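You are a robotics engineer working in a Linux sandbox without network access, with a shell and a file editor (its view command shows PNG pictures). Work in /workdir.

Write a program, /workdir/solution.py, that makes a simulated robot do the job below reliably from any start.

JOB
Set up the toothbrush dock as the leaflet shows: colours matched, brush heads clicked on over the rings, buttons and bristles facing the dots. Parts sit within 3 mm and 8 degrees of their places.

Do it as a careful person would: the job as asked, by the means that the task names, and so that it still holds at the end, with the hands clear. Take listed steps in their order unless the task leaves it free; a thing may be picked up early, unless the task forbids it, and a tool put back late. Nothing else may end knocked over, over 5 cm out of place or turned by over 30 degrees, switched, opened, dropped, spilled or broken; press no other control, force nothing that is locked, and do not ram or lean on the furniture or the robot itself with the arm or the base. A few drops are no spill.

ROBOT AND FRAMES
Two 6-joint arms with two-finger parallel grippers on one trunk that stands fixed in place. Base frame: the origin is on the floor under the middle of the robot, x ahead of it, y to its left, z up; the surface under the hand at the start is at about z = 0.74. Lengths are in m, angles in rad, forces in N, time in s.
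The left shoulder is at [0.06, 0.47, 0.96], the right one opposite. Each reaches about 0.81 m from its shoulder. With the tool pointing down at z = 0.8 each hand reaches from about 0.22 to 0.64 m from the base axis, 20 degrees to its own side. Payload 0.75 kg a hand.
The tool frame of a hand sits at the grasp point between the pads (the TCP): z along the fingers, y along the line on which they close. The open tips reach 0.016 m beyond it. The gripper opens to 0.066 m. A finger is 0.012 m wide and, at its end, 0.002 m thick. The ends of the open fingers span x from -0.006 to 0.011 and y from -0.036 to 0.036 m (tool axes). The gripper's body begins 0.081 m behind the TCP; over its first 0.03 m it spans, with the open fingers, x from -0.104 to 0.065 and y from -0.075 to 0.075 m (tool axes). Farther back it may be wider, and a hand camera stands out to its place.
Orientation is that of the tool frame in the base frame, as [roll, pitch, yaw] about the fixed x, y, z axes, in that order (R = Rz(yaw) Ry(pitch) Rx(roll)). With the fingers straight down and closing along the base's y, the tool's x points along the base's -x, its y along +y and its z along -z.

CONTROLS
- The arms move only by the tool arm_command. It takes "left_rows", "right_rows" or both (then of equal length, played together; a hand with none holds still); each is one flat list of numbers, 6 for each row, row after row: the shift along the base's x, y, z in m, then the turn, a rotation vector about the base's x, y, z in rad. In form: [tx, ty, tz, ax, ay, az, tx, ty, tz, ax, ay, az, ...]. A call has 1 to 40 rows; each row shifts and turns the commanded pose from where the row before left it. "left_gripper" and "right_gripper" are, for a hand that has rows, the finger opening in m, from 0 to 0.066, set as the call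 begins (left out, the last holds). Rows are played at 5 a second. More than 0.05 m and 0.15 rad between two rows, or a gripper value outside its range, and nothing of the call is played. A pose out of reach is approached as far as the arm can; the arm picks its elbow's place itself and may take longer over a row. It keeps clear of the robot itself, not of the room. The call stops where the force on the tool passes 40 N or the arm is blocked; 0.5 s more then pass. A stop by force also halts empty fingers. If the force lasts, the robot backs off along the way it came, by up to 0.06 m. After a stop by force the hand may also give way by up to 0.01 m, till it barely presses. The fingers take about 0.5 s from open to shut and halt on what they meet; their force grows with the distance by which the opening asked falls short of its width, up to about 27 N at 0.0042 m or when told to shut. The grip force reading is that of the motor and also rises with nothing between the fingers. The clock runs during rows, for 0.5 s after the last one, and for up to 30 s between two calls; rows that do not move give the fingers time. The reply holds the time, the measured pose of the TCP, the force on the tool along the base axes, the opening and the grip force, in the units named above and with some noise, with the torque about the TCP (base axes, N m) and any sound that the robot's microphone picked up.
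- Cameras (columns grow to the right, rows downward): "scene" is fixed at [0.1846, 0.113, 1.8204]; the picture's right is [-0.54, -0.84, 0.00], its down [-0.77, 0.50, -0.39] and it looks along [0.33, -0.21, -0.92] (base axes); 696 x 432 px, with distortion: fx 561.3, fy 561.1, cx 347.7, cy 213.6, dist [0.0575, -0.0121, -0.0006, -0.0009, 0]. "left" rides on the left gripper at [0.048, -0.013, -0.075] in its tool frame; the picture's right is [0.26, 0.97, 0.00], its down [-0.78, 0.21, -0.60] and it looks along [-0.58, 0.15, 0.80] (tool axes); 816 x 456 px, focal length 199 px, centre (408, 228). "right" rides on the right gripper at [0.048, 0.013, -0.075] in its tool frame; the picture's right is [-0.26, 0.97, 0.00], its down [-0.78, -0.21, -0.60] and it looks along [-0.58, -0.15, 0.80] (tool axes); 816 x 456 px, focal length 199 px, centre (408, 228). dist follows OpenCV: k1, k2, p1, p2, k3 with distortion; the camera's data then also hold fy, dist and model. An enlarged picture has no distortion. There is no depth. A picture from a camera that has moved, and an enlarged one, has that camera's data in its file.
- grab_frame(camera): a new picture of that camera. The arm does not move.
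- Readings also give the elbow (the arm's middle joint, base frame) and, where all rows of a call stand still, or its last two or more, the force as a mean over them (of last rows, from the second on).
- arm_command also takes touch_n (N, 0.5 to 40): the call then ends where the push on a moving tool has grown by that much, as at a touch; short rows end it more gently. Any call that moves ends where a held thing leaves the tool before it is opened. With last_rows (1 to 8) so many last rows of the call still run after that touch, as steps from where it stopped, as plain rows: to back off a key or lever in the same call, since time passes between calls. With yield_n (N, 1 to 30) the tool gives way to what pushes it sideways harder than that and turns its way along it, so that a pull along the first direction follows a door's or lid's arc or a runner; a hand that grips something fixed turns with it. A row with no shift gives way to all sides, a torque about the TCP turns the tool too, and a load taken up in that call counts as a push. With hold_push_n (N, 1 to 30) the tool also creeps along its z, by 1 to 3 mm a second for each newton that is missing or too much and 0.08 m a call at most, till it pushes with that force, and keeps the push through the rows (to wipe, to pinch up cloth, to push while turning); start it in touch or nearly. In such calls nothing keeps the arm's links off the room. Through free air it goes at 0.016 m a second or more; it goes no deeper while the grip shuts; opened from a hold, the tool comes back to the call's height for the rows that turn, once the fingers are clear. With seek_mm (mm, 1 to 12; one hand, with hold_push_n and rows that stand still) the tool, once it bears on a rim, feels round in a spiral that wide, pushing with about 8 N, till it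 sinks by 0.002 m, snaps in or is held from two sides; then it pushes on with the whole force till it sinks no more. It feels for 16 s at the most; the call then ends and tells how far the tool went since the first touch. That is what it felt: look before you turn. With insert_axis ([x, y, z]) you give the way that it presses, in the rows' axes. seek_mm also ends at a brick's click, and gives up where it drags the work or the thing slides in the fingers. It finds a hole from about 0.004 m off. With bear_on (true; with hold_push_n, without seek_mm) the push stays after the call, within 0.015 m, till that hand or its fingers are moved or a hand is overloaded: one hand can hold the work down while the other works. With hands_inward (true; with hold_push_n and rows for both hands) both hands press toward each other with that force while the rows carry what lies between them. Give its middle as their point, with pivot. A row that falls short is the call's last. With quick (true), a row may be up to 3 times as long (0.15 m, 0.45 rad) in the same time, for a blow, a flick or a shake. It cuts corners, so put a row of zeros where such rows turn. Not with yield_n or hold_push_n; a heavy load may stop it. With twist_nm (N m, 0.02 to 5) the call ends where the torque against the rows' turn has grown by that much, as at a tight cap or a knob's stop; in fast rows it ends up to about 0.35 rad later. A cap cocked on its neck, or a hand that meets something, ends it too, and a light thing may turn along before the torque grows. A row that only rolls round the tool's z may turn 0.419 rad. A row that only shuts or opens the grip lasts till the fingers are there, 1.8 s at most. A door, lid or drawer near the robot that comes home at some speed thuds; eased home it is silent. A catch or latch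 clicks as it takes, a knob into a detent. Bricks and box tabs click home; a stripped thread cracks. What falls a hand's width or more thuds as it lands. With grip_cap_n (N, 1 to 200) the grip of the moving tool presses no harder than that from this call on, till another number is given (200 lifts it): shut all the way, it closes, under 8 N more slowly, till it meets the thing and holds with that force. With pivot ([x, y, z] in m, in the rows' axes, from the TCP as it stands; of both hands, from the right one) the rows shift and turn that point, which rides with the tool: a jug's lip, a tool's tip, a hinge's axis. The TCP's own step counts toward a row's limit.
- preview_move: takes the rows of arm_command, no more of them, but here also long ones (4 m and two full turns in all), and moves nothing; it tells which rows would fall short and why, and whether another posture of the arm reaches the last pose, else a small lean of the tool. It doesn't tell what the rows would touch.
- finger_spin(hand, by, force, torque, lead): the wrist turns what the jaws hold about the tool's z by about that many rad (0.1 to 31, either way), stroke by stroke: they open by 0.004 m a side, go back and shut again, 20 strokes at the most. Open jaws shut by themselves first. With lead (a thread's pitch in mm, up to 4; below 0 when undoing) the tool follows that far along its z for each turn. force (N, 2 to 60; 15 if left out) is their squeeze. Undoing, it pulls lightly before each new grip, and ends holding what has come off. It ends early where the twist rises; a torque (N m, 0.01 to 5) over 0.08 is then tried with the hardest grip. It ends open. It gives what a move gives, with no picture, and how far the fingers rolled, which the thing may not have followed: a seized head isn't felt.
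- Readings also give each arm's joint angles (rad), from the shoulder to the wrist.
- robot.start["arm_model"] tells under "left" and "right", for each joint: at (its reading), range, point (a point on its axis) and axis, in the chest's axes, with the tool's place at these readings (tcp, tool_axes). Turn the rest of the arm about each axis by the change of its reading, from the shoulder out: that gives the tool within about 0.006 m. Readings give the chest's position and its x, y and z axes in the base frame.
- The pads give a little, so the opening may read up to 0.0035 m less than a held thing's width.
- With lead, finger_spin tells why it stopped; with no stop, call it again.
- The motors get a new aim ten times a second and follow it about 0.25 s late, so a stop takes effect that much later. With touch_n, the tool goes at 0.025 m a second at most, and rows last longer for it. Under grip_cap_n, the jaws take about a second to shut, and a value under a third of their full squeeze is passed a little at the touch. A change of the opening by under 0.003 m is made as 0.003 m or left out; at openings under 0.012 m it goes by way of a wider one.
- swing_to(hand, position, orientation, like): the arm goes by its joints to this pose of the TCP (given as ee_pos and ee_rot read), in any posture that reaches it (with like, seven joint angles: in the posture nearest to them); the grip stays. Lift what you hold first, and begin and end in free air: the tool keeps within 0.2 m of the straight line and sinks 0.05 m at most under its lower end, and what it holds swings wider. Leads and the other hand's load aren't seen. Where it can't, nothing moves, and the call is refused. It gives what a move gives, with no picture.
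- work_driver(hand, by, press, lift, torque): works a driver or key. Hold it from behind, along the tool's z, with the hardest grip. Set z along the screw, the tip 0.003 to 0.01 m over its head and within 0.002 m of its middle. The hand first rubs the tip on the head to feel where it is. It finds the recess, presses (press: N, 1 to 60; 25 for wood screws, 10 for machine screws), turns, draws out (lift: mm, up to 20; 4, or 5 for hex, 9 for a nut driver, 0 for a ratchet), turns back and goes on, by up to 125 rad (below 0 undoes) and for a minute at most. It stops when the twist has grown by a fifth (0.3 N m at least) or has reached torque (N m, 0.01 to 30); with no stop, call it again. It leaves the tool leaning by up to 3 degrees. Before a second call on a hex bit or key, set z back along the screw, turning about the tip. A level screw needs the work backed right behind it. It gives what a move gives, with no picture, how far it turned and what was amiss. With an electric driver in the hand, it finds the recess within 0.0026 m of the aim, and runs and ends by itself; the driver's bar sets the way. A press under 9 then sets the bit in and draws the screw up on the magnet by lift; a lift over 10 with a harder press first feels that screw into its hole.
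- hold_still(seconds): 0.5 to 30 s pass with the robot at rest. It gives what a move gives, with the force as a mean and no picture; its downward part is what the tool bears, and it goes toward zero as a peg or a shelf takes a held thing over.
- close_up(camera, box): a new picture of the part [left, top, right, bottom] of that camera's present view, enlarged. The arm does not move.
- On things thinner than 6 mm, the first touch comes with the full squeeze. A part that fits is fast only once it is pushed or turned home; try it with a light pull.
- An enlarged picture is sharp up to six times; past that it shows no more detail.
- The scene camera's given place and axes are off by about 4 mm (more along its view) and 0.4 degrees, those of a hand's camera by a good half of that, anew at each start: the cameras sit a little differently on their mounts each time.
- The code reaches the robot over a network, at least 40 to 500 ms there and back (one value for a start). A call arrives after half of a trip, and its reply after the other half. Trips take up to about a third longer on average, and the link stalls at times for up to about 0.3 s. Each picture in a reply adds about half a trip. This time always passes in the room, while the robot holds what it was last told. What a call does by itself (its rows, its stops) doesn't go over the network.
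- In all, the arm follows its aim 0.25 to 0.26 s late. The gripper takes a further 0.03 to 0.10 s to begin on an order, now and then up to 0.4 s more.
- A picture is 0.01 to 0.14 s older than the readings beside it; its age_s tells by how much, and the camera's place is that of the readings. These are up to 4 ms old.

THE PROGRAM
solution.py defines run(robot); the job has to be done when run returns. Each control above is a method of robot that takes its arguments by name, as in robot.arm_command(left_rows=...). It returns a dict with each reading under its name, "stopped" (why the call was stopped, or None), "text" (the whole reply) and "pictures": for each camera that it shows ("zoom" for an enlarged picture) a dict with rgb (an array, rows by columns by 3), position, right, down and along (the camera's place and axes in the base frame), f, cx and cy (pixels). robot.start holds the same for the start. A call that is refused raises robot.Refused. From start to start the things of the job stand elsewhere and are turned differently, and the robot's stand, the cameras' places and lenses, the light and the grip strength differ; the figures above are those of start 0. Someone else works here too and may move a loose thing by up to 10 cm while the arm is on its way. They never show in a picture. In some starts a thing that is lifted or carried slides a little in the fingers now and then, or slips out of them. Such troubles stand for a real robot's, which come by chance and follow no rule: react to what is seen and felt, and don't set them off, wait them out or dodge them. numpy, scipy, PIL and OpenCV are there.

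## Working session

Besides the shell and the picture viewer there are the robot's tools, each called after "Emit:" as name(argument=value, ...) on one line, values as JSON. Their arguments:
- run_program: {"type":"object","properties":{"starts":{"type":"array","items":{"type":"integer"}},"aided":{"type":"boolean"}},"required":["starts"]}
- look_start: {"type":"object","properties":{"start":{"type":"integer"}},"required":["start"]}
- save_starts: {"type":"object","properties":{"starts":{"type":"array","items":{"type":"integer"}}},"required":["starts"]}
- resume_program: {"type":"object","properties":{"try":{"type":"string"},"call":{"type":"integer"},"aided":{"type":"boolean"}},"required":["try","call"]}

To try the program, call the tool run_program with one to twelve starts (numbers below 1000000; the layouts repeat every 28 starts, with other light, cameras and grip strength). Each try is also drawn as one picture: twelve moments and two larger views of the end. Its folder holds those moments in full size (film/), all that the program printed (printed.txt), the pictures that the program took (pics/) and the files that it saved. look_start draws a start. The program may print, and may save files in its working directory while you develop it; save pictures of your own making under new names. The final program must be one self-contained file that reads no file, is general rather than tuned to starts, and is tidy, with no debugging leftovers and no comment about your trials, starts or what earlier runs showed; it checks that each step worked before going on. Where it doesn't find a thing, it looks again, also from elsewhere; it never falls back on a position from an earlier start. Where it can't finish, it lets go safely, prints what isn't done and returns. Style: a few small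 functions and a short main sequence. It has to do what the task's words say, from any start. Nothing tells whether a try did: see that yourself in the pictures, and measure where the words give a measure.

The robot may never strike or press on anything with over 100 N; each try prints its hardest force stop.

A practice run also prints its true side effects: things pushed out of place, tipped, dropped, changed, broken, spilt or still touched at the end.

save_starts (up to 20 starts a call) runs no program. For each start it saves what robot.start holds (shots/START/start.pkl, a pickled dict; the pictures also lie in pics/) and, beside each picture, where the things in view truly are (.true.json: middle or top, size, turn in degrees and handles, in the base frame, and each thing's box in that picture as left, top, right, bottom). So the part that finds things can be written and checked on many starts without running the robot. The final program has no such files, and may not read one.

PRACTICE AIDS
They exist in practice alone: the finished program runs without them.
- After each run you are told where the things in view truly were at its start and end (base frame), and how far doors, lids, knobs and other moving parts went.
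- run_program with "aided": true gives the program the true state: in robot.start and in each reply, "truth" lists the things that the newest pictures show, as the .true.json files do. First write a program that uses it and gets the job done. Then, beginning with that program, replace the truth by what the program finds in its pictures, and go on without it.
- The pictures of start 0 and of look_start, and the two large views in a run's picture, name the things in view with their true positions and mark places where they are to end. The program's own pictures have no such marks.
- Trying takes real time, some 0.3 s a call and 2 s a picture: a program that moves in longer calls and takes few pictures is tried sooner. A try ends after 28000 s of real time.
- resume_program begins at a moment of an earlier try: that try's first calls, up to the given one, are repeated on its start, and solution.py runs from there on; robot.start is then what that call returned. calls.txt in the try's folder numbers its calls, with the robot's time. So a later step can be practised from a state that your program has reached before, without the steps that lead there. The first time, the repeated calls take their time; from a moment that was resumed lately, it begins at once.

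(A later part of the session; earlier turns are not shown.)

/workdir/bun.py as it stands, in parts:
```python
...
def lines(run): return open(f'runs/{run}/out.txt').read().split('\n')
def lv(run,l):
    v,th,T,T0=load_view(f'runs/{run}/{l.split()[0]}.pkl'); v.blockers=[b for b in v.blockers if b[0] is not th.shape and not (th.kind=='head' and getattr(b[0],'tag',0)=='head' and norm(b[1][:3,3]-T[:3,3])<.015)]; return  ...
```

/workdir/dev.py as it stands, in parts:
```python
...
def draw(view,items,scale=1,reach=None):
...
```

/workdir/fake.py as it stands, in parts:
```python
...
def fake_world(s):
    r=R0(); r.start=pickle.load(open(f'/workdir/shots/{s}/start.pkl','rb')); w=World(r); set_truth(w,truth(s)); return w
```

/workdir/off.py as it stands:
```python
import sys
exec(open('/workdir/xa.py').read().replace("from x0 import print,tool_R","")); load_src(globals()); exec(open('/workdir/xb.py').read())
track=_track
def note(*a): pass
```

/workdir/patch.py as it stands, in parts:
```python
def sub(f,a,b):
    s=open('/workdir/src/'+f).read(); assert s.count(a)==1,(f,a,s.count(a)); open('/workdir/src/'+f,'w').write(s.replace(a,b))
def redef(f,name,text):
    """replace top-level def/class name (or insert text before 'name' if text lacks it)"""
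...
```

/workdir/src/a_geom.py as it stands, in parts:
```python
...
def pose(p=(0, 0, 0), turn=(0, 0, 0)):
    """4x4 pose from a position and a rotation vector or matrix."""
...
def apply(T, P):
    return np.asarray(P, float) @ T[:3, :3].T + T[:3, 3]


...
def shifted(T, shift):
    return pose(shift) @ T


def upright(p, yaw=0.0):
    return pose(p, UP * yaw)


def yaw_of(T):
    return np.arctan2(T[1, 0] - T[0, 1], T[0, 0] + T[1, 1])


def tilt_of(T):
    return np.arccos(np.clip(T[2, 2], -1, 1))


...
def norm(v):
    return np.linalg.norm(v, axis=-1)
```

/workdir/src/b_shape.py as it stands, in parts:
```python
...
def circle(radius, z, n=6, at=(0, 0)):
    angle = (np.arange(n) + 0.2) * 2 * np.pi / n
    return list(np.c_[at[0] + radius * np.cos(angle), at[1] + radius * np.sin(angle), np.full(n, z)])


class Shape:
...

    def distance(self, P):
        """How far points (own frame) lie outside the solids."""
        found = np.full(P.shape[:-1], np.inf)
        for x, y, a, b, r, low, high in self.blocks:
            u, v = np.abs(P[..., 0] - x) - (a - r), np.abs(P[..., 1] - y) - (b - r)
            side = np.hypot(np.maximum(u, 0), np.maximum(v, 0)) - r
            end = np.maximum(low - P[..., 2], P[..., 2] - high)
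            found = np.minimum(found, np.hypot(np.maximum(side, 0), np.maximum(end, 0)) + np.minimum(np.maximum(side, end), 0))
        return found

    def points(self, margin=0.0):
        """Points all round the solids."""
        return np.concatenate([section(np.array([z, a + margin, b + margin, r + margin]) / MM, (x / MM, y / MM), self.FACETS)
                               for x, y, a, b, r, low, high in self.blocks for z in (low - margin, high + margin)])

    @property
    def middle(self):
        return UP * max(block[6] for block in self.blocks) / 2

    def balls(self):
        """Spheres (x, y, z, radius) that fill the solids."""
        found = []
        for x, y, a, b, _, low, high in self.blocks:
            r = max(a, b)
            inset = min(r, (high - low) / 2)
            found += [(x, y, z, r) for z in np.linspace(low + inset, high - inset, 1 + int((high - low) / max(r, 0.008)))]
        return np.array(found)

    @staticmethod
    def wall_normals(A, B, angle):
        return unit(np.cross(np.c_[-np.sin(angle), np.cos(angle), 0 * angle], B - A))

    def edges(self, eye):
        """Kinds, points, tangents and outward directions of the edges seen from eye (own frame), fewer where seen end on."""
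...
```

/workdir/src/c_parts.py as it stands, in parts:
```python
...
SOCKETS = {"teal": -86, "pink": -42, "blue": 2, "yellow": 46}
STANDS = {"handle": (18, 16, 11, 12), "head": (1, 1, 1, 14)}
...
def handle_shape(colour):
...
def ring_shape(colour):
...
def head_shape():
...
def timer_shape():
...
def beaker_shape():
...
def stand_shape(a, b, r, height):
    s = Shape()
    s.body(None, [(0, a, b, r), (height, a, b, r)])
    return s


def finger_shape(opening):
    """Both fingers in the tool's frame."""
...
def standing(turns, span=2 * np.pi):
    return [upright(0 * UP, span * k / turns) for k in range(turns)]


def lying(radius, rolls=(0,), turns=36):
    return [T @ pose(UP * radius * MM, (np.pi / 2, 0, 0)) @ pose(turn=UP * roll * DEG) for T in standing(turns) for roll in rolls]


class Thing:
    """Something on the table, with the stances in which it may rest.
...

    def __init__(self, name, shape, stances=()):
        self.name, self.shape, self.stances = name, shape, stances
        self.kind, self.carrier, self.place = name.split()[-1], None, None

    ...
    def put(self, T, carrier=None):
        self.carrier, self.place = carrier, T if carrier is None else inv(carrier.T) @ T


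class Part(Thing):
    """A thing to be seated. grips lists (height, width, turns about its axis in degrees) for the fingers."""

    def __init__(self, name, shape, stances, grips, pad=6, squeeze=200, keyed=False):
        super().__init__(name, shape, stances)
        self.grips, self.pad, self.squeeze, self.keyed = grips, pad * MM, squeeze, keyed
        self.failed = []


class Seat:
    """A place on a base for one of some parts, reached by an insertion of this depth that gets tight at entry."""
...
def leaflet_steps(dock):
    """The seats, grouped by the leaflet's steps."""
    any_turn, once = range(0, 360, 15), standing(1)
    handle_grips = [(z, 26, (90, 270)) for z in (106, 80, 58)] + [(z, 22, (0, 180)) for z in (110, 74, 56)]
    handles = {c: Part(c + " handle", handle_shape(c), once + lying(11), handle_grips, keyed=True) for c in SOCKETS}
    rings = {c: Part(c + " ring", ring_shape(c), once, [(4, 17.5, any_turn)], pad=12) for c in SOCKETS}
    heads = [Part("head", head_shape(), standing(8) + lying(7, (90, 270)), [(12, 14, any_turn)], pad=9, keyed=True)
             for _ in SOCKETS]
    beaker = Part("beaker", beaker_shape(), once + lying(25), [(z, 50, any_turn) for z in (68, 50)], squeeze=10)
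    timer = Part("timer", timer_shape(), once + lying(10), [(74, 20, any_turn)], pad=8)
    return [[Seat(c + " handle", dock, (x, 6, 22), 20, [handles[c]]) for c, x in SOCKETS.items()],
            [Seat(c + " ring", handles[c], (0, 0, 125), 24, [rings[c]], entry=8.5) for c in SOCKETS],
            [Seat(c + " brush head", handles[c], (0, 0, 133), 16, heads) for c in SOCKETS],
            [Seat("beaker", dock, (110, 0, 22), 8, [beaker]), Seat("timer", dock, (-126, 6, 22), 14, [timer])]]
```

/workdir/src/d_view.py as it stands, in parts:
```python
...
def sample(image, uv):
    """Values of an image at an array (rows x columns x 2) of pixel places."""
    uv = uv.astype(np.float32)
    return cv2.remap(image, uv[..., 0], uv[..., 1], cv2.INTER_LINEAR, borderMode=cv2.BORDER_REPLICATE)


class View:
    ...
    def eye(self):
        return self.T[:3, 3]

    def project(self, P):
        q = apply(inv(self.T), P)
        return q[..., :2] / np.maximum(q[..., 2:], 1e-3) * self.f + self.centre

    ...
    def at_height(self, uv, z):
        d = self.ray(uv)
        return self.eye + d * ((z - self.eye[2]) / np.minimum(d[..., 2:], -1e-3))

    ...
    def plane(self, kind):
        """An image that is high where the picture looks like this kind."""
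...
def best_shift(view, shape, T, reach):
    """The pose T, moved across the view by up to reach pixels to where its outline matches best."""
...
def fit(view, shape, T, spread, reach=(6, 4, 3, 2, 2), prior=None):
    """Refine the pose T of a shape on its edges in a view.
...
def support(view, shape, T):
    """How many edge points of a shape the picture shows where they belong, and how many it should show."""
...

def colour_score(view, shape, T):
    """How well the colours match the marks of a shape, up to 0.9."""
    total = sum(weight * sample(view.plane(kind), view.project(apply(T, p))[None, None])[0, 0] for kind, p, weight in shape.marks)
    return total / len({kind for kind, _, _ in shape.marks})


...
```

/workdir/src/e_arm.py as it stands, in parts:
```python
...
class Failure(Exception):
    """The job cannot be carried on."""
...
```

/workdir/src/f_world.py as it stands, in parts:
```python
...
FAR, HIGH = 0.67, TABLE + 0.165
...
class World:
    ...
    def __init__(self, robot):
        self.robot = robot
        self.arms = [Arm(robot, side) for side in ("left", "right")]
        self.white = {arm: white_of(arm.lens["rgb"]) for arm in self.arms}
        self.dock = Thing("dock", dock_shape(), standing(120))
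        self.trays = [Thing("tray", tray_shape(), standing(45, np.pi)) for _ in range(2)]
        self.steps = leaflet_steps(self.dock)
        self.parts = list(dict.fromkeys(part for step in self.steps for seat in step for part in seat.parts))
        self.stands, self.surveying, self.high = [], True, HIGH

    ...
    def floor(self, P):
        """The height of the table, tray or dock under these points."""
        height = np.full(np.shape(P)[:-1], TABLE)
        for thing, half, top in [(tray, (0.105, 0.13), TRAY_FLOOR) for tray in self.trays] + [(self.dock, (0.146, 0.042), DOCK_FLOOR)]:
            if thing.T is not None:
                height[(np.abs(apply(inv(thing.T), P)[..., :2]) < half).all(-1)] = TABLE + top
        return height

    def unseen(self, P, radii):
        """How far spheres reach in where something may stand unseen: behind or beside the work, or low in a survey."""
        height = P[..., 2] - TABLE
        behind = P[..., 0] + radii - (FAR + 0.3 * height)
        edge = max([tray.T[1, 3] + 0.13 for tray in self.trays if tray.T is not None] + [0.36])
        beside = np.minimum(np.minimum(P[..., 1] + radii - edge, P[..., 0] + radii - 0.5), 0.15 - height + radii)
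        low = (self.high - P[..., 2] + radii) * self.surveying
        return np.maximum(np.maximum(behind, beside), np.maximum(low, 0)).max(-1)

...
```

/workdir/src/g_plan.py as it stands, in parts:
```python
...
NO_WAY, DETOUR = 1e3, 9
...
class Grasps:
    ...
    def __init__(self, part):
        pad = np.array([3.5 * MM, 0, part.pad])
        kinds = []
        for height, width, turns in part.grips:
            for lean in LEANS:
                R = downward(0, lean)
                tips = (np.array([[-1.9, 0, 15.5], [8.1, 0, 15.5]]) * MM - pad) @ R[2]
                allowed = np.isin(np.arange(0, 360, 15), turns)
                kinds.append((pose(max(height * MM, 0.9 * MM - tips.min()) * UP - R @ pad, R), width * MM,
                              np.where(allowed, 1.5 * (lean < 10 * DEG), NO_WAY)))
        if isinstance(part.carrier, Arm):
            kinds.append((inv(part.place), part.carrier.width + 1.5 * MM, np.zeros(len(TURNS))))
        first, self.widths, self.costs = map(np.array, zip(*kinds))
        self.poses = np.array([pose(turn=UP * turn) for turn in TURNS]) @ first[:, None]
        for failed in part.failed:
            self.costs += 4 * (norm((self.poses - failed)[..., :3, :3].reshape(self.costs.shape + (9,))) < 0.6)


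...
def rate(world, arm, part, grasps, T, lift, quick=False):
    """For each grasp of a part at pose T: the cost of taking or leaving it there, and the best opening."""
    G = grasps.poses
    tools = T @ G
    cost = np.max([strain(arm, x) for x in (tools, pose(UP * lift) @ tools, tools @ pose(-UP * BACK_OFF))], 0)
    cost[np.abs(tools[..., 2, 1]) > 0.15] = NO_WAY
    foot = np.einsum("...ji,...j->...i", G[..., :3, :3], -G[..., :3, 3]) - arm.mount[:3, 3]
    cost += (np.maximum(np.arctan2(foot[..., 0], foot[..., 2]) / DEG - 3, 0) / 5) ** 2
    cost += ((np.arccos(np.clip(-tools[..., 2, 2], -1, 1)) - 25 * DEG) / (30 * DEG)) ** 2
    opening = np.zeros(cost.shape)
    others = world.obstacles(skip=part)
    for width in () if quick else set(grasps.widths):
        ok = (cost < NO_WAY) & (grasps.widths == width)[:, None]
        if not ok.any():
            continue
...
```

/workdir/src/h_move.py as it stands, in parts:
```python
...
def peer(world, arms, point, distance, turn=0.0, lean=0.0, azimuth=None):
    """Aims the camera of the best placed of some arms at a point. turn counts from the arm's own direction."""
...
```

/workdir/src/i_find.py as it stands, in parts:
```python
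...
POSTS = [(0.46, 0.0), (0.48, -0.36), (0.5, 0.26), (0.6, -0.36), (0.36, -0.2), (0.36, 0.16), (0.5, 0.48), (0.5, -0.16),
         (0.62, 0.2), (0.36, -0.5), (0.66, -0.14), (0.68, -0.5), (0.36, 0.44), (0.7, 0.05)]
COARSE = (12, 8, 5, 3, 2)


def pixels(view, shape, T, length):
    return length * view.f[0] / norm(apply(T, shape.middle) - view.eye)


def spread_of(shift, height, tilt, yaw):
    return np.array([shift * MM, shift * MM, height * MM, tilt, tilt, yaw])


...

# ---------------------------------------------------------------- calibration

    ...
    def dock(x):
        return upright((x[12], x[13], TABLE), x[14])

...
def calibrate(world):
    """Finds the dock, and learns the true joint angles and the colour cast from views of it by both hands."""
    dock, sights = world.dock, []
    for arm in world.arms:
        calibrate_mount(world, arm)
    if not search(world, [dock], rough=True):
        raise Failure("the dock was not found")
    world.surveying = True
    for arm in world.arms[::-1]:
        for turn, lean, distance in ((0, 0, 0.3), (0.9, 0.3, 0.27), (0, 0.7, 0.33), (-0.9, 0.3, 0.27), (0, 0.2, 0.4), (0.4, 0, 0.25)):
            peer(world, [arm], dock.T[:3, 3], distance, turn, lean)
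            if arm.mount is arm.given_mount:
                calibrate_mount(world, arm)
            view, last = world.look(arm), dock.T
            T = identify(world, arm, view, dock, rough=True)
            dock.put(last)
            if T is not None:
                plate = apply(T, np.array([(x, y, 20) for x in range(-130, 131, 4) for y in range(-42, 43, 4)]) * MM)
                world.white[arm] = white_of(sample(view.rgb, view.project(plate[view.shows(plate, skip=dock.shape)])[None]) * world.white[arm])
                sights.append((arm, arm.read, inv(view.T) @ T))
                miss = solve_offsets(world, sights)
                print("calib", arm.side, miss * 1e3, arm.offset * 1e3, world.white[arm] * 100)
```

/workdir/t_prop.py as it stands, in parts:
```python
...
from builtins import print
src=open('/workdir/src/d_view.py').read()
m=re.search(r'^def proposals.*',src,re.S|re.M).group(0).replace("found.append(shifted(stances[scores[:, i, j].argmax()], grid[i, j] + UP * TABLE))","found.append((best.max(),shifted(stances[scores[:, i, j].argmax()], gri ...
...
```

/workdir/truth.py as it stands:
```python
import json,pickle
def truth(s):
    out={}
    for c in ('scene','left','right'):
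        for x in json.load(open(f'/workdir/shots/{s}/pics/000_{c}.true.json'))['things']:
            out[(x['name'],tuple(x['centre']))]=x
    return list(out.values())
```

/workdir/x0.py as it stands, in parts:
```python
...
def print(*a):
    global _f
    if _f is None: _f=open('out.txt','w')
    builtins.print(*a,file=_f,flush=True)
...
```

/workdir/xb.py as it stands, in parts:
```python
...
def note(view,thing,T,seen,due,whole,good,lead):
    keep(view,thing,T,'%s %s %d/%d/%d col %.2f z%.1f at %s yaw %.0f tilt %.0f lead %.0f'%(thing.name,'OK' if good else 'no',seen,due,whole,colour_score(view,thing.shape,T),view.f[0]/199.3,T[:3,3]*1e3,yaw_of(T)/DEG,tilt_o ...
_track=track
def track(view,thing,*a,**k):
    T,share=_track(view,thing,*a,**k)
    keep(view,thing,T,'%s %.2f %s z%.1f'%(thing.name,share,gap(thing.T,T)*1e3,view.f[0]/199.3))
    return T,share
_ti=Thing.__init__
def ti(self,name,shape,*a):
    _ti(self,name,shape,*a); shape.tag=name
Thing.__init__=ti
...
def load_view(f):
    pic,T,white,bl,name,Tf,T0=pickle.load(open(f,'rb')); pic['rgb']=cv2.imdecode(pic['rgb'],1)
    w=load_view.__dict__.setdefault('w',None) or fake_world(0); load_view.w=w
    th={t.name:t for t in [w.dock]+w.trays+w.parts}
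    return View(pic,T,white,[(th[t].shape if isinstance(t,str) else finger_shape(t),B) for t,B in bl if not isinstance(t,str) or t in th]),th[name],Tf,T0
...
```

```bash
cd /workdir && cp -r src old/src_024 && cat > p1.py <<'E'
from patch import *
redef('d_view.py','colour_score','''
def colour_score(view, shape, T, free=1):
    """How well the colours match the marks of a shape, up to 0.9. free masks out what is known to be something else."""
    kinds, P, weights = zip(*shape.marks)
    return sample(view.plane(kinds[0]) * free, view.project(apply(T, P))[None])[0] @ weights if len(set(kinds)) == 1 else 0
''')
s=open('/workdir/src/d_view.py').read()
a=s.index('def colour_score')
s=s[:a]+'''def colour_score(view, shape, T, free=1):
    """How well the colours match the marks of a shape, up to 0.9. free masks out what is known to be something else."""
    planes = {kind: view.plane(kind) * free for kind in shape.tints}
    return sum(weight * sample(planes[kind], view.project(apply(T, p))[None, None])[0, 0] for kind, p, weight in shape.marks) / len(planes)


def proposals(view, shape, stances, free, count):
    """The scores and poses on the table, near the camera, at which the colours of a wide view suit a shape best."""
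    cell, levels = 3 * MM, {}
    xs, ys = (view.eye[i] + np.arange(-130, 131) * cell for i in (0, 1))
    grid = np.stack(np.meshgrid(xs, ys, 0, indexing="ij"), -1)[:, :, 0]

    def level(kind, z):
        if (kind, z) not in levels:
            levels[kind, z] = sample(view.plane(kind) * free, view.project(grid + UP * (TABLE + (z + 1) * cell)))
        return levels[kind, z]

    scores = np.zeros((len(stances),) + grid.shape[:2], np.float32)
    for score, stance in zip(scores, stances):
        for kind, p, weight in shape.marks:
            x, y, z = np.rint(apply(stance, p) / cell).astype(int)
            score += weight * np.roll(level(kind, z), (-x, -y), (0, 1))
    best = scores.max(0) / len(shape.tints)
    best[(norm(grid[..., :2] - view.eye[:2]) > 0.33) | (grid[..., 0] > 0.8) | (grid[..., 0] < 0.18)] = 0
    for _ in range(count):
        i, j = np.unravel_index(best.argmax(), best.shape)
        yield best[i, j], shifted(stances[scores[:, i, j].argmax()], grid[i, j] + UP * TABLE)
        best[norm(grid - grid[i, j]) < 0.03] = 0
'''
open('/workdir/src/d_view.py','w').write(s)
sub('b_shape.py','''    def distance(self, P):''','''    @property
    def tints(self):
        return {kind for kind, _, _ in self.marks}

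    @property
    def heart(self):
        """The middle of the coloured marks."""
        return np.mean([p for _, p, weight in self.marks if weight > 0], 0)

    def distance(self, P):''')
sub('f_world.py','self.stands, self.surveying, self.high = [], True, HIGH','self.stands, self.surveying = [], True')
sub('f_world.py','self.high - P','HIGH - P')
s=open('/workdir/src/i_find.py').read()
a=s.index('def track'); b=s.index('# ---------------------------------------------------------------- calibration')
s=s[:a]+'''def track(view, thing, reach, spread, others=()):
    """Finds a thing again within reach (mm) of its pose, or of other poses. Returns its pose and the share of its edges found."""
    shape = thing.shape
    found = [fit(view, shape, thing.T, spread, COARSE[2:])]
    for T in (thing.T, *others):
        start = best_shift(view, shape, T, max(pixels(view, shape, T, reach * MM), 4))
        found += [fit(view, shape, first, spread, COARSE, T) for first in (start, T)]
    return max(found, key=lambda x: x[1] + 0.02 * (x is found[0]))


def best_of(view, shape, starts, spread):
    """The best fit from some first guesses, and by how many edge points it beats those that are turned otherwise."""
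    found = [fit(view, shape, T, spread, (18,) + COARSE)[0] for T in starts]
    scores = np.array([support(view, shape, placed) @ [2, -1] for placed in found])
    best = found[scores.argmax()]
    others = [score for score, placed in zip(scores, found) if norm(gap(best, placed)[3:]) > 30 * DEG]
    return best, scores.max() - max(others, default=0)


def rolls(T, count=8):
    return [T @ turn for turn in standing(count)]


def slid(view, shape, T, reach):
    """The pose T, moved on its level by up to about reach (m) to where its outline matches best."""
    middle = apply(T, shape.middle)
    seen_at = apply(best_shift(view, shape, T, pixels(view, shape, T, reach)), shape.middle)
    return shifted(T, view.at_height(view.project(seen_at), middle[2]) - middle)


def close_view(world, arm, thing, poses):
    """A close-up that holds a thing in all these poses."""
    thing.put(poses[0])
    view = world.look(arm, np.concatenate([apply(T, thing.shape.points(0.015)) for T in poses]))
    thing.put(None)
    return view


def heading(world, arm, thing, T):
    """Finds the way in which a lying thing points."""
    heart = pose(apply(T, thing.shape.heart))
    turned = [heart @ turn @ inv(heart) @ T for turn in standing(24)]
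    view = close_view(world, arm, thing, turned)
    return best_of(view, thing.shape, [slid(view, thing.shape, T, 0.012) for T in turned], spread_of(10, 6, 0.2, 0.2))[0]


def examine(world, arm, thing, T, rough=False):
    """Checks a pose in a close-up. Returns the refined pose and how sure it is."""
    shape = thing.shape
    view = close_view(world, arm, thing, [T])
    spread = spread_of(20, 20, 0.08, 0.1) if rough else spread_of(10, 4, 0.02 if tilt_of(T) < 0.2 else 0.2, 0.3)
    T, lead = best_of(view, shape, [slid(view, shape, start, 0.014) for start in rolls(T, 8 if thing.keyed else 1)], spread)
    seen, due = support(view, shape, T)
    whole = len(shape.edges(apply(inv(T), view.eye))[1])
    likely = seen > 0.5 * due and seen > 0.3 * whole and colour_score(view, shape, T) > 0.15
    sure = likely and seen > 0.62 * due and seen > 0.5 * whole and lead > 15
    note(view, thing, T, seen, due, whole, int(likely) + int(sure), lead)
    return T, SURE if sure else LIKELY if likely else ABSENT


def note(*a):
    pass


def unexplained(world, arm, view, thing):
    """A mask of the pixels that are not taken up by the fingers or by known things which look like this one."""
    groups = [apply(part.T, part.shape.points(3 * MM)) for part in world.parts if part.T is not None]
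    if thing.kind == "tray":
        groups += [apply(tray.T, tray.shape.points()) for tray in world.trays if tray.T is not None]
    if world.dock.T is not None and thing is not world.dock:
        groups += [apply(world.dock.T, np.array(circle(9, 22, 8, (x, -26))) * MM) for x in SOCKETS.values()]
    free = np.ones(view.size[::-1], np.float32)
    for points in groups + [apply(arm.T, corners) for corners in finger_shape(arm.width).corners]:
        if apply(inv(view.T), points)[:, 2].min() > 0.005:
            cv2.fillConvexPoly(free, cv2.convexHull(np.clip(view.project(points), -2000, 3000).astype(np.int32)), 0)
    free[[0, -1]] = free[:, [0, -1]] = 0
    return free


def offers(world, arm, view, things, fallen):
    """Where in a wide view these things may be, standing and maybe lying: (score, name, pose), likeliest first."""
    found = []
    for thing in {thing.name: thing for thing in things}.values():
        free, count = unexplained(world, arm, view, thing), 1 + sum(other.name == thing.name for other in things)
        for lies in (False, True)[:1 + fallen]:
            stances = [T for T in thing.stances if (tilt_of(T) > 0.5) == lies]
            found += [(score - 0.1 * lies, thing.name, T) for score, T in (proposals(view, thing.shape, stances, free, count) if stances else ())]
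    return sorted(found, key=lambda offer: -offer[0])


def identify(world, arm, view, things, least, fallen=False, rough=False):
    """Places those of the things that a wide view and its close-ups show. Returns the ones that are not sure yet."""
    doubtful = []
    for _, name, T in offers(world, arm, view, things, fallen):
        thing = next((thing for thing in things if thing.name == name and thing.T is None), None)
        if thing is None or colour_score(view, thing.shape, T, unexplained(world, arm, view, thing)) < least:
            continue
        if thing in world.parts:
            heart = apply(T, thing.shape.heart)
            T = shifted(T, view.at_height(view.project(heart), heart[2] + world.floor(heart) - TABLE) - heart)
        T, grade = examine(world, arm, thing, heading(world, arm, thing, T) if tilt_of(T) > 0.5 else T, rough)
        twins = [other for other in world.things if other.kind == thing.kind]
        if grade and all(norm(apply(other.T, thing.shape.middle) - apply(T, thing.shape.middle)) > 0.012 for other in twins):
            thing.put(T)
            doubtful += [thing] * (grade == LIKELY)
    return doubtful


def confirm(world, thing, rough=False):
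    """Looks at a thing from near by, and from more sides if need be. It counts as not found if the doubt remains."""
    T, votes = thing.T, 0
    for turn in (0, 1, -1):
        arm = peer(world, world.arms, apply(T, thing.shape.middle), 0.22 if thing in world.parts else 0.3, turn, 0.45)
        seen_at, grade = examine(world, arm, thing, T, rough)
        T, votes = seen_at if grade else T, votes + grade
        thing.put(T)
        if grade == SURE:
            return
    if votes < 2:
        thing.put(None)


def search(world, things, near=None, rough=False):
    """Looks from one place after another, then from other sides and for fainter signs, until these things are found."""
    posts = [np.array([*post, TABLE]) for post in POSTS]
    if near is not None:
        near = np.array([*near[:2], TABLE])
        posts = sorted(posts + [near], key=lambda post: norm(post - near))
    world.surveying = True
    for count, (turn, post) in enumerate((turn, post) for turn in (0, 0.9, -0.9) for post in posts):
        missing = [thing for thing in things if thing.T is None and (thing.kind != "tray" or turn == 0)]
        if missing:
            arm = peer(world, world.arms, post, 0.3 - 0.04 * abs(turn), turn)
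            wary = near is not None or count > 2
            for thing in identify(world, arm, world.look(arm), missing, 0.14 if turn else 0.22 if wary else 0.35, wary, rough):
                confirm(world, thing, rough)
    world.surveying = False
    for thing in things:
        if thing.T is None and thing.kind != "tray":
            raise Failure("the " + thing.name + " was not found")
        if thing.T is not None and thing not in world.parts and not rough:
            thing.put(upright((*thing.T[:2, 3], TABLE), yaw_of(thing.T)))


def survey(world):
    """Finds the trays and all parts, and notes the holders and pegs in which parts stand."""
    search(world, world.parts + world.trays)
    for part in world.parts:
        if part.kind in STANDS and tilt_of(part.T) < 0.2 and world.floor(part.T[:3, 3]) > TABLE:
            world.stands.append(Thing(part.kind + " stand", stand_shape(*STANDS[part.kind])))
            world.stands[-1].put(part.T)


'''+s[b:]
s=s.replace('COARSE = (12, 8, 5, 3, 2)\n','COARSE = (12, 8, 5, 3, 2)\nABSENT, LIKELY, SURE = range(3)\n')
s=s.replace('''    if not search(world, [dock], rough=True):
        raise Failure("the dock was not found")
''','''    search(world, [dock], rough=True)
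''')
s=s.replace('''            view, last = world.look(arm), dock.T
            T = identify(world, arm, view, dock, rough=True)
            dock.put(last)
            if T is not None:
''','''            view, last = world.look(arm), dock.T
            dock.put(None)
            T = None if identify(world, arm, view, [dock], 0.14, rough=True) else dock.T
            dock.put(last)
            if T is not None:
''')
open('/workdir/src/i_find.py','w').write(s)
sub('c_parts.py','''    def __init__(self, name, shape, stances=()):
        self.name, self.shape, self.stances = name, shape, stances''','''    def __init__(self, name, shape, stances=(), keyed=False):
        self.name, self.shape, self.stances, self.keyed = name, shape, stances, keyed''')
sub('c_parts.py','''        super().__init__(name, shape, stances)
        self.grips, self.pad, self.squeeze, self.keyed = grips, pad * MM, squeeze, keyed
        self.failed = []''','''        super().__init__(name, shape, stances, keyed)
        self.grips, self.squeeze, self.failed = grips, squeeze, []''')
sub('c_parts.py','''grips lists (height, width, turns about its axis in degrees) for the fingers."""

    def __init__(self, name, shape, stances, grips, pad=6, squeeze=200, keyed=False):''','''grips lists for the fingers: height, width and depth (mm), turns about its axis (degrees), cost."""

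    def __init__(self, name, shape, stances, grips, squeeze=200, keyed=False):''')
s=open('/workdir/src/c_parts.py').read()
a=s.index('    any_turn, once ='); b=s.index('    return [[Seat(')
s=s[:a]+'''    any_turn, once = range(0, 360, 15), standing(1)
    handle_grips = [(z, width, 9.5, turns, cost) for width, turns in ((26, (90, 270)), (22, (0, 180)))
                    for z, cost in ((106, 2.5), (90, 0.5), (76, 0), (58, 0.5))]
    head_grips = [(12, 14, 6.5, any_turn, 0), (12, 14, 3.5, any_turn, 3)]
    handles = {c: Part(c + " handle", handle_shape(c), once + lying(11), handle_grips, keyed=True) for c in SOCKETS}
    rings = {c: Part(c + " ring", ring_shape(c), once + lying(8.75, turns=4), [(4, 17.5, 3.5, any_turn, 0)]) for c in SOCKETS}
    heads = [Part("head", head_shape(), standing(8) + lying(7, (90, 270)), head_grips, keyed=True) for _ in SOCKETS]
    beaker = Part("beaker", beaker_shape(), once + lying(25), [(z, 50, 9.5, any_turn, 0) for z in (68, 50)], squeeze=10)
    timer = Part("timer", timer_shape(), once + lying(10), [(74, 20, 7.5, any_turn, 0)])
'''+s[b:]
open('/workdir/src/c_parts.py','w').write(s)
sub('g_plan.py','''        pad = np.array([3.5 * MM, 0, part.pad])
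        kinds = []
        for height, width, turns in part.grips:
''','''        kinds = []
        for height, width, depth, turns, cost in part.grips:
            pad = np.array([3.5, 0, 15.5 - depth]) * MM
''')
sub('g_plan.py','np.where(allowed, 1.5 * (lean < 10 * DEG), NO_WAY)','np.where(allowed, cost + 1.5 * (lean < 10 * DEG), NO_WAY)')
sub('g_plan.py','''    cost[np.abs(tools[..., 2, 1]) > 0.15] = NO_WAY
''','''    cost += np.where(np.abs(tools[..., 2, 1]) > 0.72, NO_WAY, (tools[..., 2, 1] / 0.2) ** 2)
''')
s=open('/workdir/xb.py').read()
s=s.replace("'OK' if good else 'no'","['no','maybe','OK'][good]").replace("def ti(self,name,shape,*a):\n    _ti(self,name,shape,*a)","def ti(self,name,shape,*a):\n    _ti(self,name,shape,*a)")
open('/workdir/xb.py','w').write(s)
E
python3 p1.py && cat > t_ex.py <<'E'
exec(open('/workdir/bun.py').read())
from builtins import print
import collections
class W:
    def look(s,*a): return s.v
def note(view,thing,T,seen,due,whole,good,lead): W.last=(seen,due,whole,good,lead,colour_score(view,thing.shape,T))
kinds=sys.argv[1].split(',')
for run in sys.argv[2:]:
    s=int(run.split('start')[1]); tw=fake_world(s); n=0
    for l in lines(run):
        if l.startswith('== checkpoint') and 'survey' in l: break
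        m=re.match(r'  (t\d+) c\d+ (.*?) (OK|no) (\S+)',l)
        if not m or m[2].split()[-1] not in kinds: continue
        pk=pickle.load(open(f'runs/{run}/{m[1]}.pkl','rb')); prop=[B for t,B in pk[3] if t==m[2] and abs(B[2,3]-TABLE)<1e-9]
        if not prop or tilt_of(prop[-1])>.5: continue
        v,th,T,_=load_view(f'runs/{run}/{m[1]}.pkl'); P=prop[-1]
        if th.kind!='tray' and th.kind!='dock':
            h=apply(P,th.shape.heart); P=shifted(P,v.at_height(v.project(h),h[2]+tw.floor(h)-TABLE)-h)
        w=W(); w.v=v; t=time.time(); T,g=examine(w,None,th,P); t=time.time()-t
        e=min((gap(o.T,T) for o in tw.parts+tw.trays+[tw.dock] if o.name==th.name),key=lambda e:norm(e[:3]))
        a=W.last
        if g or norm(e[:3])<.02: print(run[4:],m[1],'%-13s'%th.name,m[3],m[4],'->',g,'%.2f %.2f n%d lead %d col %.2f'%(a[0]/max(a[1],1),a[0]/a[2],a[1],a[4],a[5]),'err',(e[:3]*1e3).round(0) if norm(e[:3])<.03 else 'FALSE','%.0f'%(e[5]/DEG) if th.keyed else '','%.1fs'%t)
E
(python3 t_ex.py head,handle 024_start3 024_start27 > o1.txt 2>&1 & python3 t_ex.py head,handle 024_start1 022_start21 022_start7 > o2.txt 2>&1; wait); cat o1.txt o2.txt | cut -c1-130
```

```text
start3 t028 head          no 54/142/142 -> 0 0.50 0.50 n118 lead 16 col 0.65 err [-0. -6. -3.] -31 0.4s
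start3 t029 head          no 60/149/149 -> 0 0.38 0.38 n138 lead 13 col 0.69 err [-1. -7. -2.] 7 0.4s
start3 t030 head          no 58/148/148 -> 0 0.45 0.45 n120 lead 5 col 0.63 err [-0. -6. -3.] -40 0.3s
start3 t031 head          no 63/148/148 -> 0 0.37 0.37 n140 lead 13 col 0.71 err [-1. -7. -2.] 6 0.4s
start3 t032 head          no 50/133/133 -> 0 0.47 0.47 n120 lead 4 col 0.61 err [-0. -6. -2.] -33 0.3s
start3 t033 head          no 63/150/150 -> 0 0.35 0.35 n136 lead 5 col 0.71 err [-1. -6. -1.] 5 0.4s
start3 t034 head          no 48/132/132 -> 0 0.48 0.48 n120 lead 10 col 0.62 err [-0. -6. -3.] -33 0.4s
start3 t035 head          no 61/149/149 -> 0 0.38 0.38 n140 lead 22 col 0.70 err [-1. -7. -2.] 5 0.4s
start3 t044 teal handle   no 45/47/226 -> 0 0.91 0.19 n46 lead 2 col 0.38 err [ 5. -1.  1.] -1 0.3s
start3 t045 pink handle   OK 227/269/269 -> 1 0.88 0.88 n222 lead 6 col 0.46 err [ 3.  0. -1.] -0 0.4s
start3 t046 blue handle   OK 190/221/221 -> 1 0.60 0.60 n211 lead 8 col 0.30 err [ 3.  0. -2.] 65 0.4s
start3 t047 yellow handle OK 240/280/280 -> 1 0.87 0.87 n230 lead 1 col 0.57 err [ 4. -1. -1.] -179 0.4s
start3 t073 head          no 120/229/229 -> 0 0.36 0.36 n217 lead 2 col 0.80 err [ 3. -7. -6.] 64 0.4s
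start3 t074 head          OK 162/232/232 -> 2 0.83 0.83 n203 lead 150 col 0.84 err [ 2. -5. -2.] -0 0.4s
start3 t075 head          OK 135/236/236 -> 0 0.38 0.38 n215 lead 37 col 0.85 err [ 3. -7. -6.] 14 0.4s
start3 t076 head          no 55/259/259 -> 0 0.19 0.19 n238 lead 1 col 0.80 err [-17.  -6.   0.] -176 0.4s
start3 t077 head          no 54/266/266 -> 0 0.26 0.26 n247 lead 23 col 0.76 err [-14.  -8.  -3.] -180 0.5s
start3 t080 head          no 49/255/255 -> 0 0.21 0.21 n226 lead 18 col 0.79 err [  0. -10.  -6.] -39 0.4s
start3 t081 head          no 55/266/266 -> 0 0.28 0.28 n247 lead 35 col 0.80 err [-15.  -8.  -3.] -180 0.5s
start3 t087 teal handle   no 165/363/363 -> 0 0.46 0.46 n296 lead 6 col 0.74 err [ 7.  0. -7.] -178 0.6s
start3 t088 teal handle   OK 297/372/372 -> 2 0.77 0.77 n299 lead 26 col 0.68 err [ 5. -2. -0.] -179 0.5s
start3 t101 head          no 33/112/219 -> 0 0.24 0.13 n104 lead 1 col 0.17 err [-13.   8.  -1.] 84 0.3s
start3 t102 head          no 41/113/220 -> 0 0.25 0.14 n106 lead 17 col 0.29 err [-12.   9.   1.] 86 0.3s
start3 t137 head          no 35/87/158 -> 1 0.52 0.40 n95 lead 17 col 0.55 err [-1. -6. -1.] 8 0.3s
start3 t138 head          OK 55/85/85 -> 1 0.58 0.58 n60 lead 18 col 0.67 err [-16.  -6.   1.] -180 0.3s
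start3 t139 head          no 32/84/159 -> 2 0.66 0.54 n101 lead 34 col 0.56 err [-1. -7. -4.] -5 0.4s
start3 t140 head          no 41/124/145 -> 0 0.41 0.41 n115 lead 4 col 0.73 err [-1. -6. -0.] -3 0.4s
start3 t160 head          OK 190/245/245 -> 2 0.92 0.92 n212 lead 188 col 0.85 err [-1. -6. -2.] -0 0.5s
start27 t014 blue handle   no 19/37/306 -> 0 0.46 0.04 n35 lead 0 col 0.17 err [ -5. -10.   2.] 84 0.2s
start27 t035 head          OK 114/170/170 -> 2 0.65 0.65 n137 lead 95 col 0.85 err [-3.  1. -3.] -0 0.4s
start27 t036 head          OK 100/153/153 -> 2 0.75 0.75 n124 lead 100 col 0.73 err [-3. -1. -3.] 2 0.3s
start27 t037 head          OK 80/124/124 -> 2 0.66 0.66 n96 lead 53 col 0.72 err [-3.  0. -1.] 1 0.3s
start27 t038 head          no 59/112/112 -> 1 0.59 0.59 n83 lead 25 col 0.69 err [-3. -0.  2.] -2 0.3s
start27 t046 teal handle   no 39/41/211 -> 0 0.98 0.20 n42 lead 27 col 0.50 err [-3. -1.  1.] 179 0.4s
start27 t047 pink handle   no 222/286/289 -> 1 0.82 0.82 n236 lead 8 col 0.63 err [-3.  1.  1.] 179 0.5s
start27 t048 pink handle   no 86/268/310 -> 0 0.35 0.35 n243 lead 28 col 0.37 err [1. 0. 0.] 31 0.5s
start27 t049 blue handle   OK 200/240/240 -> 2 0.85 0.85 n238 lead 98 col 0.39 err [-2.  1.  0.] 0 0.5s
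start27 t050 yellow handle OK 222/258/258 -> 1 0.92 0.92 n215 lead 1 col 0.31 err [-4. -0.  1.] 1 0.5s
start27 t061 head          OK 182/264/264 -> 2 0.83 0.83 n237 lead 143 col 0.87 err [-0. -2. -3.] -2 0.4s
start27 t063 teal handle   no 143/353/353 -> 0 0.44 0.44 n291 lead 16 col 0.79 err [-7. -5. -1.] -139 0.7s
start27 t064 teal handle   OK 304/364/364 -> 2 0.75 0.75 n296 lead 162 col 0.67 err [-4.  0.  1.] -118 0.7s
start27 t065 pink handle   no 55/62/388 -> 0 0.87 0.14 n62 lead 6 col -0.06 err [18.  7. -1.] 5 0.5s
start27 t070 pink handle   no 152/219/381 -> 1 0.90 0.42 n142 lead 137 col 0.21 err [-2.  6.  1.] -178 0.6s
start27 t076 pink handle   no 24/93/200 -> 0 0.35 0.15 n86 lead 9 col 0.23 err [-5. -6. -2.] -57 0.5s
start27 t087 pink handle   no 129/162/380 -> 0 0.70 0.30 n161 lead 14 col 0.31 err [-4.  3. -1.] 1 0.5s
start27 t088 pink handle   no 122/129/378 -> 1 0.76 0.33 n162 lead 5 col 0.32 err [-5.  1.  0.] 1 0.5s
start27 t091 pink handle   no 251/306/306 -> 1 0.88 0.88 n250 lead 0 col 0.24 err [-4.  1.  1.] -179 0.6s
start27 t092 pink handle   no 28/225/261 -> 0 0.22 0.21 n255 lead 7 col 0.23 err [-4.  1. 10.] -160 0.6s
start27 t098 pink handle   OK 231/264/385 -> 2 0.90 0.62 n263 lead 27 col 0.36 err [-3.  2.  0.] 1 0.6s
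start1 t016 pink handle   OK 317/381/381 -> 2 0.81 0.81 n377 lead 70 col 0.90 err [-3.  2. -0.] 2 0.4s
start1 t032 head          OK 114/170/170 -> 2 0.77 0.77 n144 lead 72 col 0.77 err [1. 3. 0.] 2 0.4s
start1 t033 head          no 77/100/179 -> 2 0.84 0.69 n132 lead 43 col 0.84 err [ 1.  3. -2.] 0 0.4s
start1 t034 head          OK 126/178/178 -> 2 0.77 0.77 n150 lead 61 col 0.70 err [ 2.  2. -2.] 0 0.4s
start1 t035 head          no 79/101/180 -> 2 0.86 0.70 n130 lead 39 col 0.85 err [ 1.  3. -1.] -0 0.4s
start1 t036 head          OK 104/163/163 -> 2 0.76 0.76 n142 lead 60 col 0.75 err [1. 3. 1.] 0 0.4s
start1 t037 head          OK 95/128/192 -> 2 0.85 0.69 n131 lead 38 col 0.85 err [ 1.  3. -2.] 0 0.4s
start1 t040 teal handle   no 188/216/216 -> 1 0.93 0.93 n179 lead 5 col 0.51 err [-3.  1.  3.] 0 0.4s
start1 t041 blue handle   no 146/206/336 -> 1 0.70 0.37 n148 lead 29 col 0.36 err [-3. -0.  2.] -180 0.5s
start1 t042 blue handle   no 69/132/354 -> 0 0.52 0.17 n92 lead 0 col 0.30 err [  2. -19.   3.] 98 0.5s
start1 t043 yellow handle OK 266/311/311 -> 2 0.81 0.81 n310 lead 18 col 0.25 err [-4.  0.  3.] 1 0.6s
start1 t051 teal handle   OK 336/381/381 -> 2 0.85 0.85 n378 lead 60 col 0.52 err [-4.  2.  1.] 1 0.7s
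start1 t052 blue handle   OK 281/350/363 -> 2 0.80 0.76 n346 lead 37 col 0.46 err [-3.  2.  1.] 1 0.7s
```

```bash
cd /workdir && cat > t_ex2.py <<'E'
exec(open('/workdir/bun.py').read())
from builtins import print
class W:
    def look(s,*a): return s.v
def note(view,thing,T,seen,due,whole,good,lead): W.last=(seen,due,whole,good,lead,colour_score(view,thing.shape,T))
ims=[]
for a in sys.argv[1:]:
    run,t=a.split(':'); s=int(run.split('start')[1]); tw=fake_world(s)
    pk=pickle.load(open(f'runs/{run}/t{t}.pkl','rb')); P=[B for n,B in pk[3] if n==pk[4] and abs(B[2,3]-TABLE)<1e-9][-1]
    v,th,T,_=load_view(f'runs/{run}/t{t}.pkl')
    h=apply(P,th.shape.heart); P=shifted(P,v.at_height(v.project(h),h[2]+tw.floor(h)-TABLE)-h)
    w=W(); w.v=v; T,g=examine(w,None,th,P); print(a,W.last,'yaw',yaw_of(T)/DEG,[ (x['yaw'],x['name']) for x in truth(s) if th.name.split()[0] in x['name'] and th.kind in x['name']])
    uv=v.project(apply(T,th.shape.points(.012))); c=uv.mean(0); r=np.ptp(uv,axis=0).max()/2
    im=draw(v,[(th.shape,T)],1); M=np.array([[220/r,0,220-c[0]*220/r],[0,220/r,220-c[1]*220/r]]); im=cv2.warpAffine(im,M,(440,440),flags=cv2.INTER_CUBIC)
    cv2.putText(im,a,(3,15),0,.5,(0,255,255),1); ims.append(im)
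while len(ims)%4: ims.append(ims[0]*0)
cv2.imwrite('v/a.png',np.vstack([np.hstack(ims[i:i+4]) for i in range(0,len(ims),4)]))
E
python3 t_ex2.py 024_start3:028 024_start3:029 024_start3:073 024_start3:075 024_start3:087 024_start3:088 024_start27:064 024_start3:046
```

```text
024_start3:028 (np.int64(59), np.int64(118), 118, 0, np.int64(16), np.float32(0.6542103)) yaw -120.6588719047065 [(-90.0, 'brush head'), (-90.0, 'brush head'), (-90.0, 'brush head'), (-90.0, 'brush head'), (-90.0, 'brush head tray')]
024_start3:029 (np.int64(52), np.int64(138), 138, 0, np.int64(13), np.float32(0.6855636)) yaw -83.42213531461363 [(-90.0, 'brush head'), (-90.0, 'brush head'), (-90.0, 'brush head'), (-90.0, 'brush head'), (-90.0, 'brush head tray')]
024_start3:073 (np.int64(79), np.int64(217), 217, 0, np.int64(2), np.float32(0.7987351)) yaw -26.44074873365234 [(-90.0, 'brush head'), (-90.0, 'brush head'), (-90.0, 'brush head'), (-90.0, 'brush head'), (-90.0, 'brush head tray')]
024_start3:075 (np.int64(81), np.int64(215), 215, 0, np.int64(37), np.float32(0.8518639)) yaw -76.09544670011466 [(-90.0, 'brush head'), (-90.0, 'brush head'), (-90.0, 'brush head'), (-90.0, 'brush head'), (-90.0, 'brush head tray')]
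024_start3:087 (np.int64(135), np.int64(296), 296, 0, np.int64(6), np.float32(0.73923)) yaw 94.5754648942317 [(-87.0, 'teal toothbrush handle')]
024_start3:088 (np.int64(230), np.int64(299), 299, 2, np.int64(26), np.float32(0.6822815)) yaw 94.07069174413192 [(-87.0, 'teal toothbrush handle')]
024_start27:064 (np.int64(221), np.int64(296), 296, 2, np.int64(162), np.float32(0.6732579)) yaw 163.75819379398732 [(-78.0, 'teal toothbrush handle')]
024_start3:046 (np.int64(127), np.int64(211), 211, 1, np.int64(8), np.float32(0.30252215)) yaw -22.07566660228679 [(-87.0, 'blue toothbrush handle')]
```

View /workdir/v/a.png

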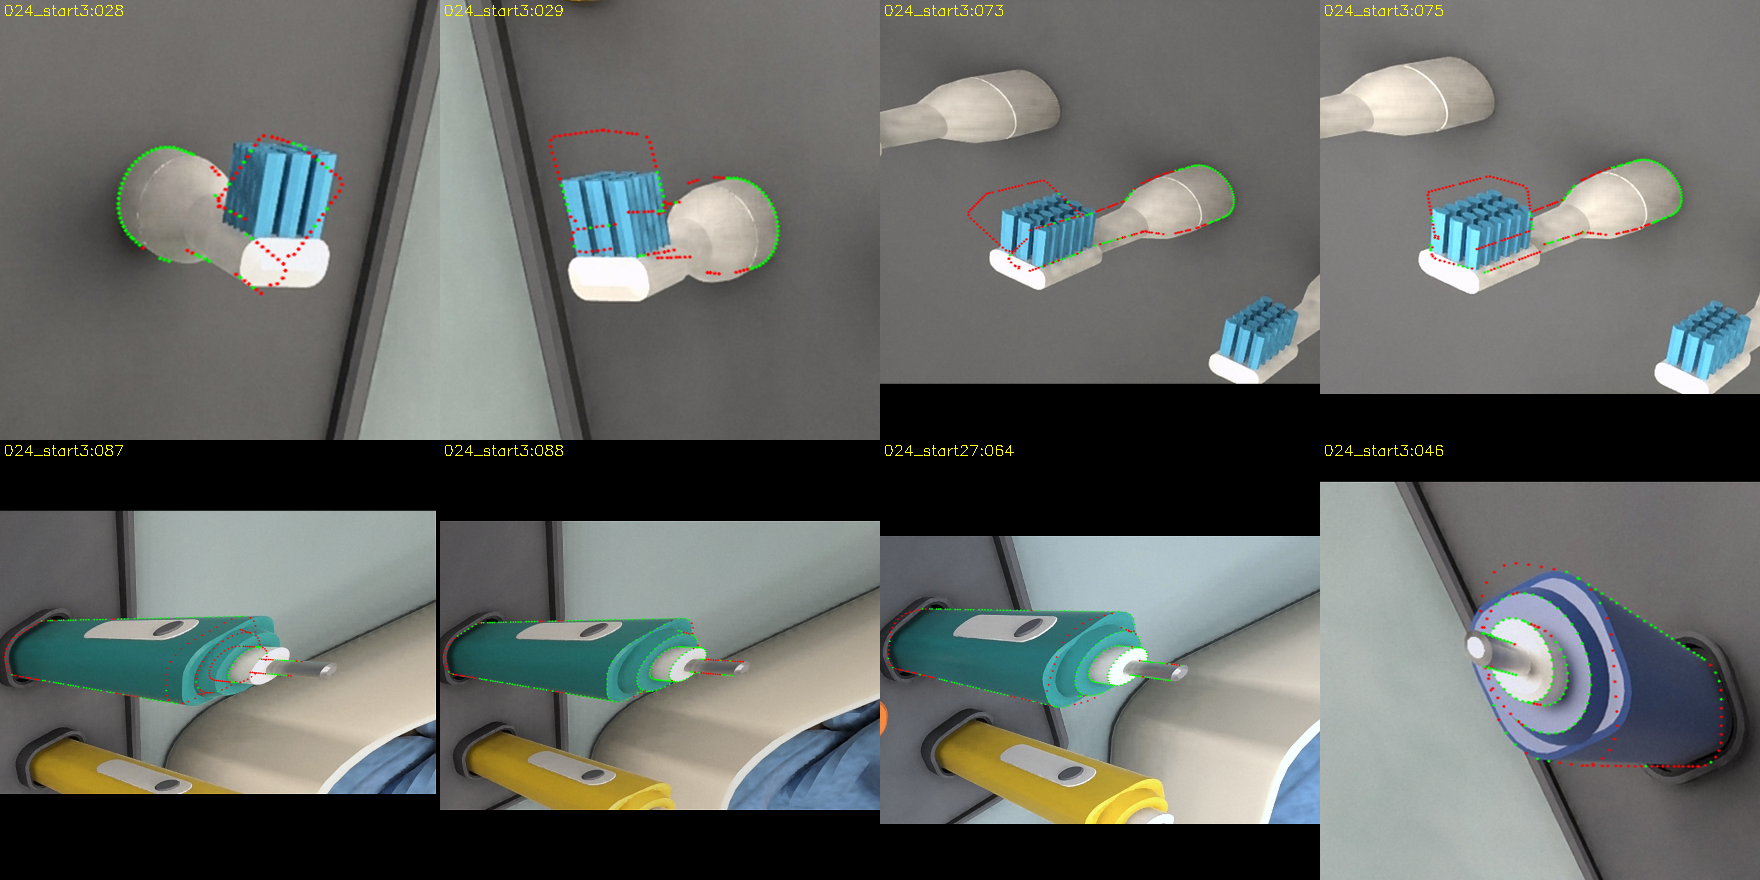

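```bash
cd /workdir && grep -E "head OK|^calib" runs/024_start3/out.txt | cut -c1-140 | head -24; python3 - <<'E'
from truth import truth
for t in truth(3):
    if t['name']=='brush head': print(t['centre'],t['tilt'],t['yaw'],t['size'])
E
python3 - <<'E'
exec(open('/workdir/bun.py').read())
from builtins import print
for t in ('074','160','316','332'):
    v,th,T=lv('024_start3','t'+t); T,s=fit(v,th.shape,T,spread_of(10,4,.1,.3),COARSE); print(t,s,T[:3,3]*1e3,T[:2,2]*1e3)
E
```

```text
calib right 0.10867110174062056 [ -0.    4.5   7.6 -82.4  13.1 -10.3] [102.1 102.2  95.7]
calib right 0.3371062269223453 [ -0.    4.    7.9 -84.6  16.3  -2.6] [105.2 102.   92.9]
calib right 1.537490772985656 [ -0.    8.4   0.7 -83.7  18.3  12.5] [102.3 101.9  95.8]
calib right 1.6132745078924855 [  0.    9.   -0.2 -84.   18.1  14. ] [105.2 102.   92.9]
calib right 1.7309214287107824 [  0.    9.   -0.1 -84.3  18.   13.3] [103.3 101.8  94.9]
calib right 2.0547738145561008 [  0.    8.6   0.2 -85.3  18.5  13.9] [100.3 101.4  98.3]
calib left 2.026684253935928 [-19.7  18.8 -16.2  53.7  -5.7 -45.5] [103.1 100.4  96.6]
calib left 1.9665803181736914 [-22.5  21.3 -21.5  58.3   2.  -48.4] [103.4 100.5  96.1]
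calib left 2.082396553852834 [-19.9  23.1 -22.9  56.3   0.3 -40.5] [103.5 100.1  96.5]
calib left 2.1615245074330205 [-20.4  23.4 -23.2  56.8   0.5 -40.4] [102.1 100.   97.9]
calib left 2.2584433279130063 [-20.5  23.2 -23.6  57.3   2.1 -39.6] [103.4 100.5  96.1]
  t074 c117 head OK 162/232/232 col 0.82 z5.6 at [ 472.5 -304.6  741. ] yaw -89 tilt 1 lead 58
  t075 c118 head OK 135/236/236 col 0.45 z5.7 at [ 471.5 -348.4  743.2] yaw 10 tilt 3 lead 26
  t138 c209 head OK 55/85/85 col 0.73 z4.2 at [ 462.5 -401.1  734.4] yaw -180 tilt 1 lead 77
  t160 c253 head OK 190/245/245 col 0.77 z5.2 at [ 470.1 -436.4  740.6] yaw -94 tilt 1 lead 65
  t360 c736 head OK 99/133/133 col 0.71 z6.0 at [ 469.6 -439.1  739.5] yaw -89 tilt 0 lead 66
  t469 c877 head OK 107/152/157 col 0.67 z6.0 at [ 468.8 -394.1  740.7] yaw -90 tilt 1 lead 55
  t518 c955 head OK 163/240/240 col 0.86 z6.0 at [ 470.9 -393.9  742.7] yaw -89 tilt 0 lead 68
  t578 c1056 head OK 163/239/239 col 0.86 z6.0 at [ 470.6 -393.9  743. ] yaw -89 tilt 0 lead 46
  t683 c1223 head OK 169/217/222 col 0.81 z6.0 at [ 469.6 -394.3  741.2] yaw -94 tilt 1 lead 77
  t690 c1243 head OK 174/206/273 col 0.68 z4.8 at [ 470.3 -395.5  740.4] yaw -93 tilt 0 lead 22
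  t737 c1331 head OK 175/208/275 col 0.63 z4.5 at [ 470.4 -396.6  739.5] yaw -91 tilt 0 lead 20
  t815 c1456 head OK 137/231/231 col 0.75 z6.0 at [ 470.1 -393.6  743.8] yaw -88 tilt 3 lead 32
  t918 c1622 head OK 165/217/223 col 0.80 z6.0 at [ 469.5 -394.3  741.9] yaw -91 tilt 1 lead 61
[0.468, -0.299, 0.785] 0 -90.0 [0.014, 0.018, 0.08]
[0.468, -0.343, 0.785] 0 -90.0 [0.014, 0.018, 0.08]
[0.468, -0.387, 0.785] 0 -90.0 [0.014, 0.018, 0.08]
[0.468, -0.431, 0.785] 0 -90.0 [0.014, 0.018, 0.08]
074 0.8226600985221675 [ 472.  -304.3  742.2] [-0.2 -0.8]
160 0.9056603773584906 [ 469.6 -436.8  741.8] [  4.8 -10.5]
316 0.8326180257510729 [ 469.5 -303.7  742.1] [1.3 0. ]
332 0.8285714285714286 [ 469.1 -347.6  741.5] [ 3.9 -5. ]
```

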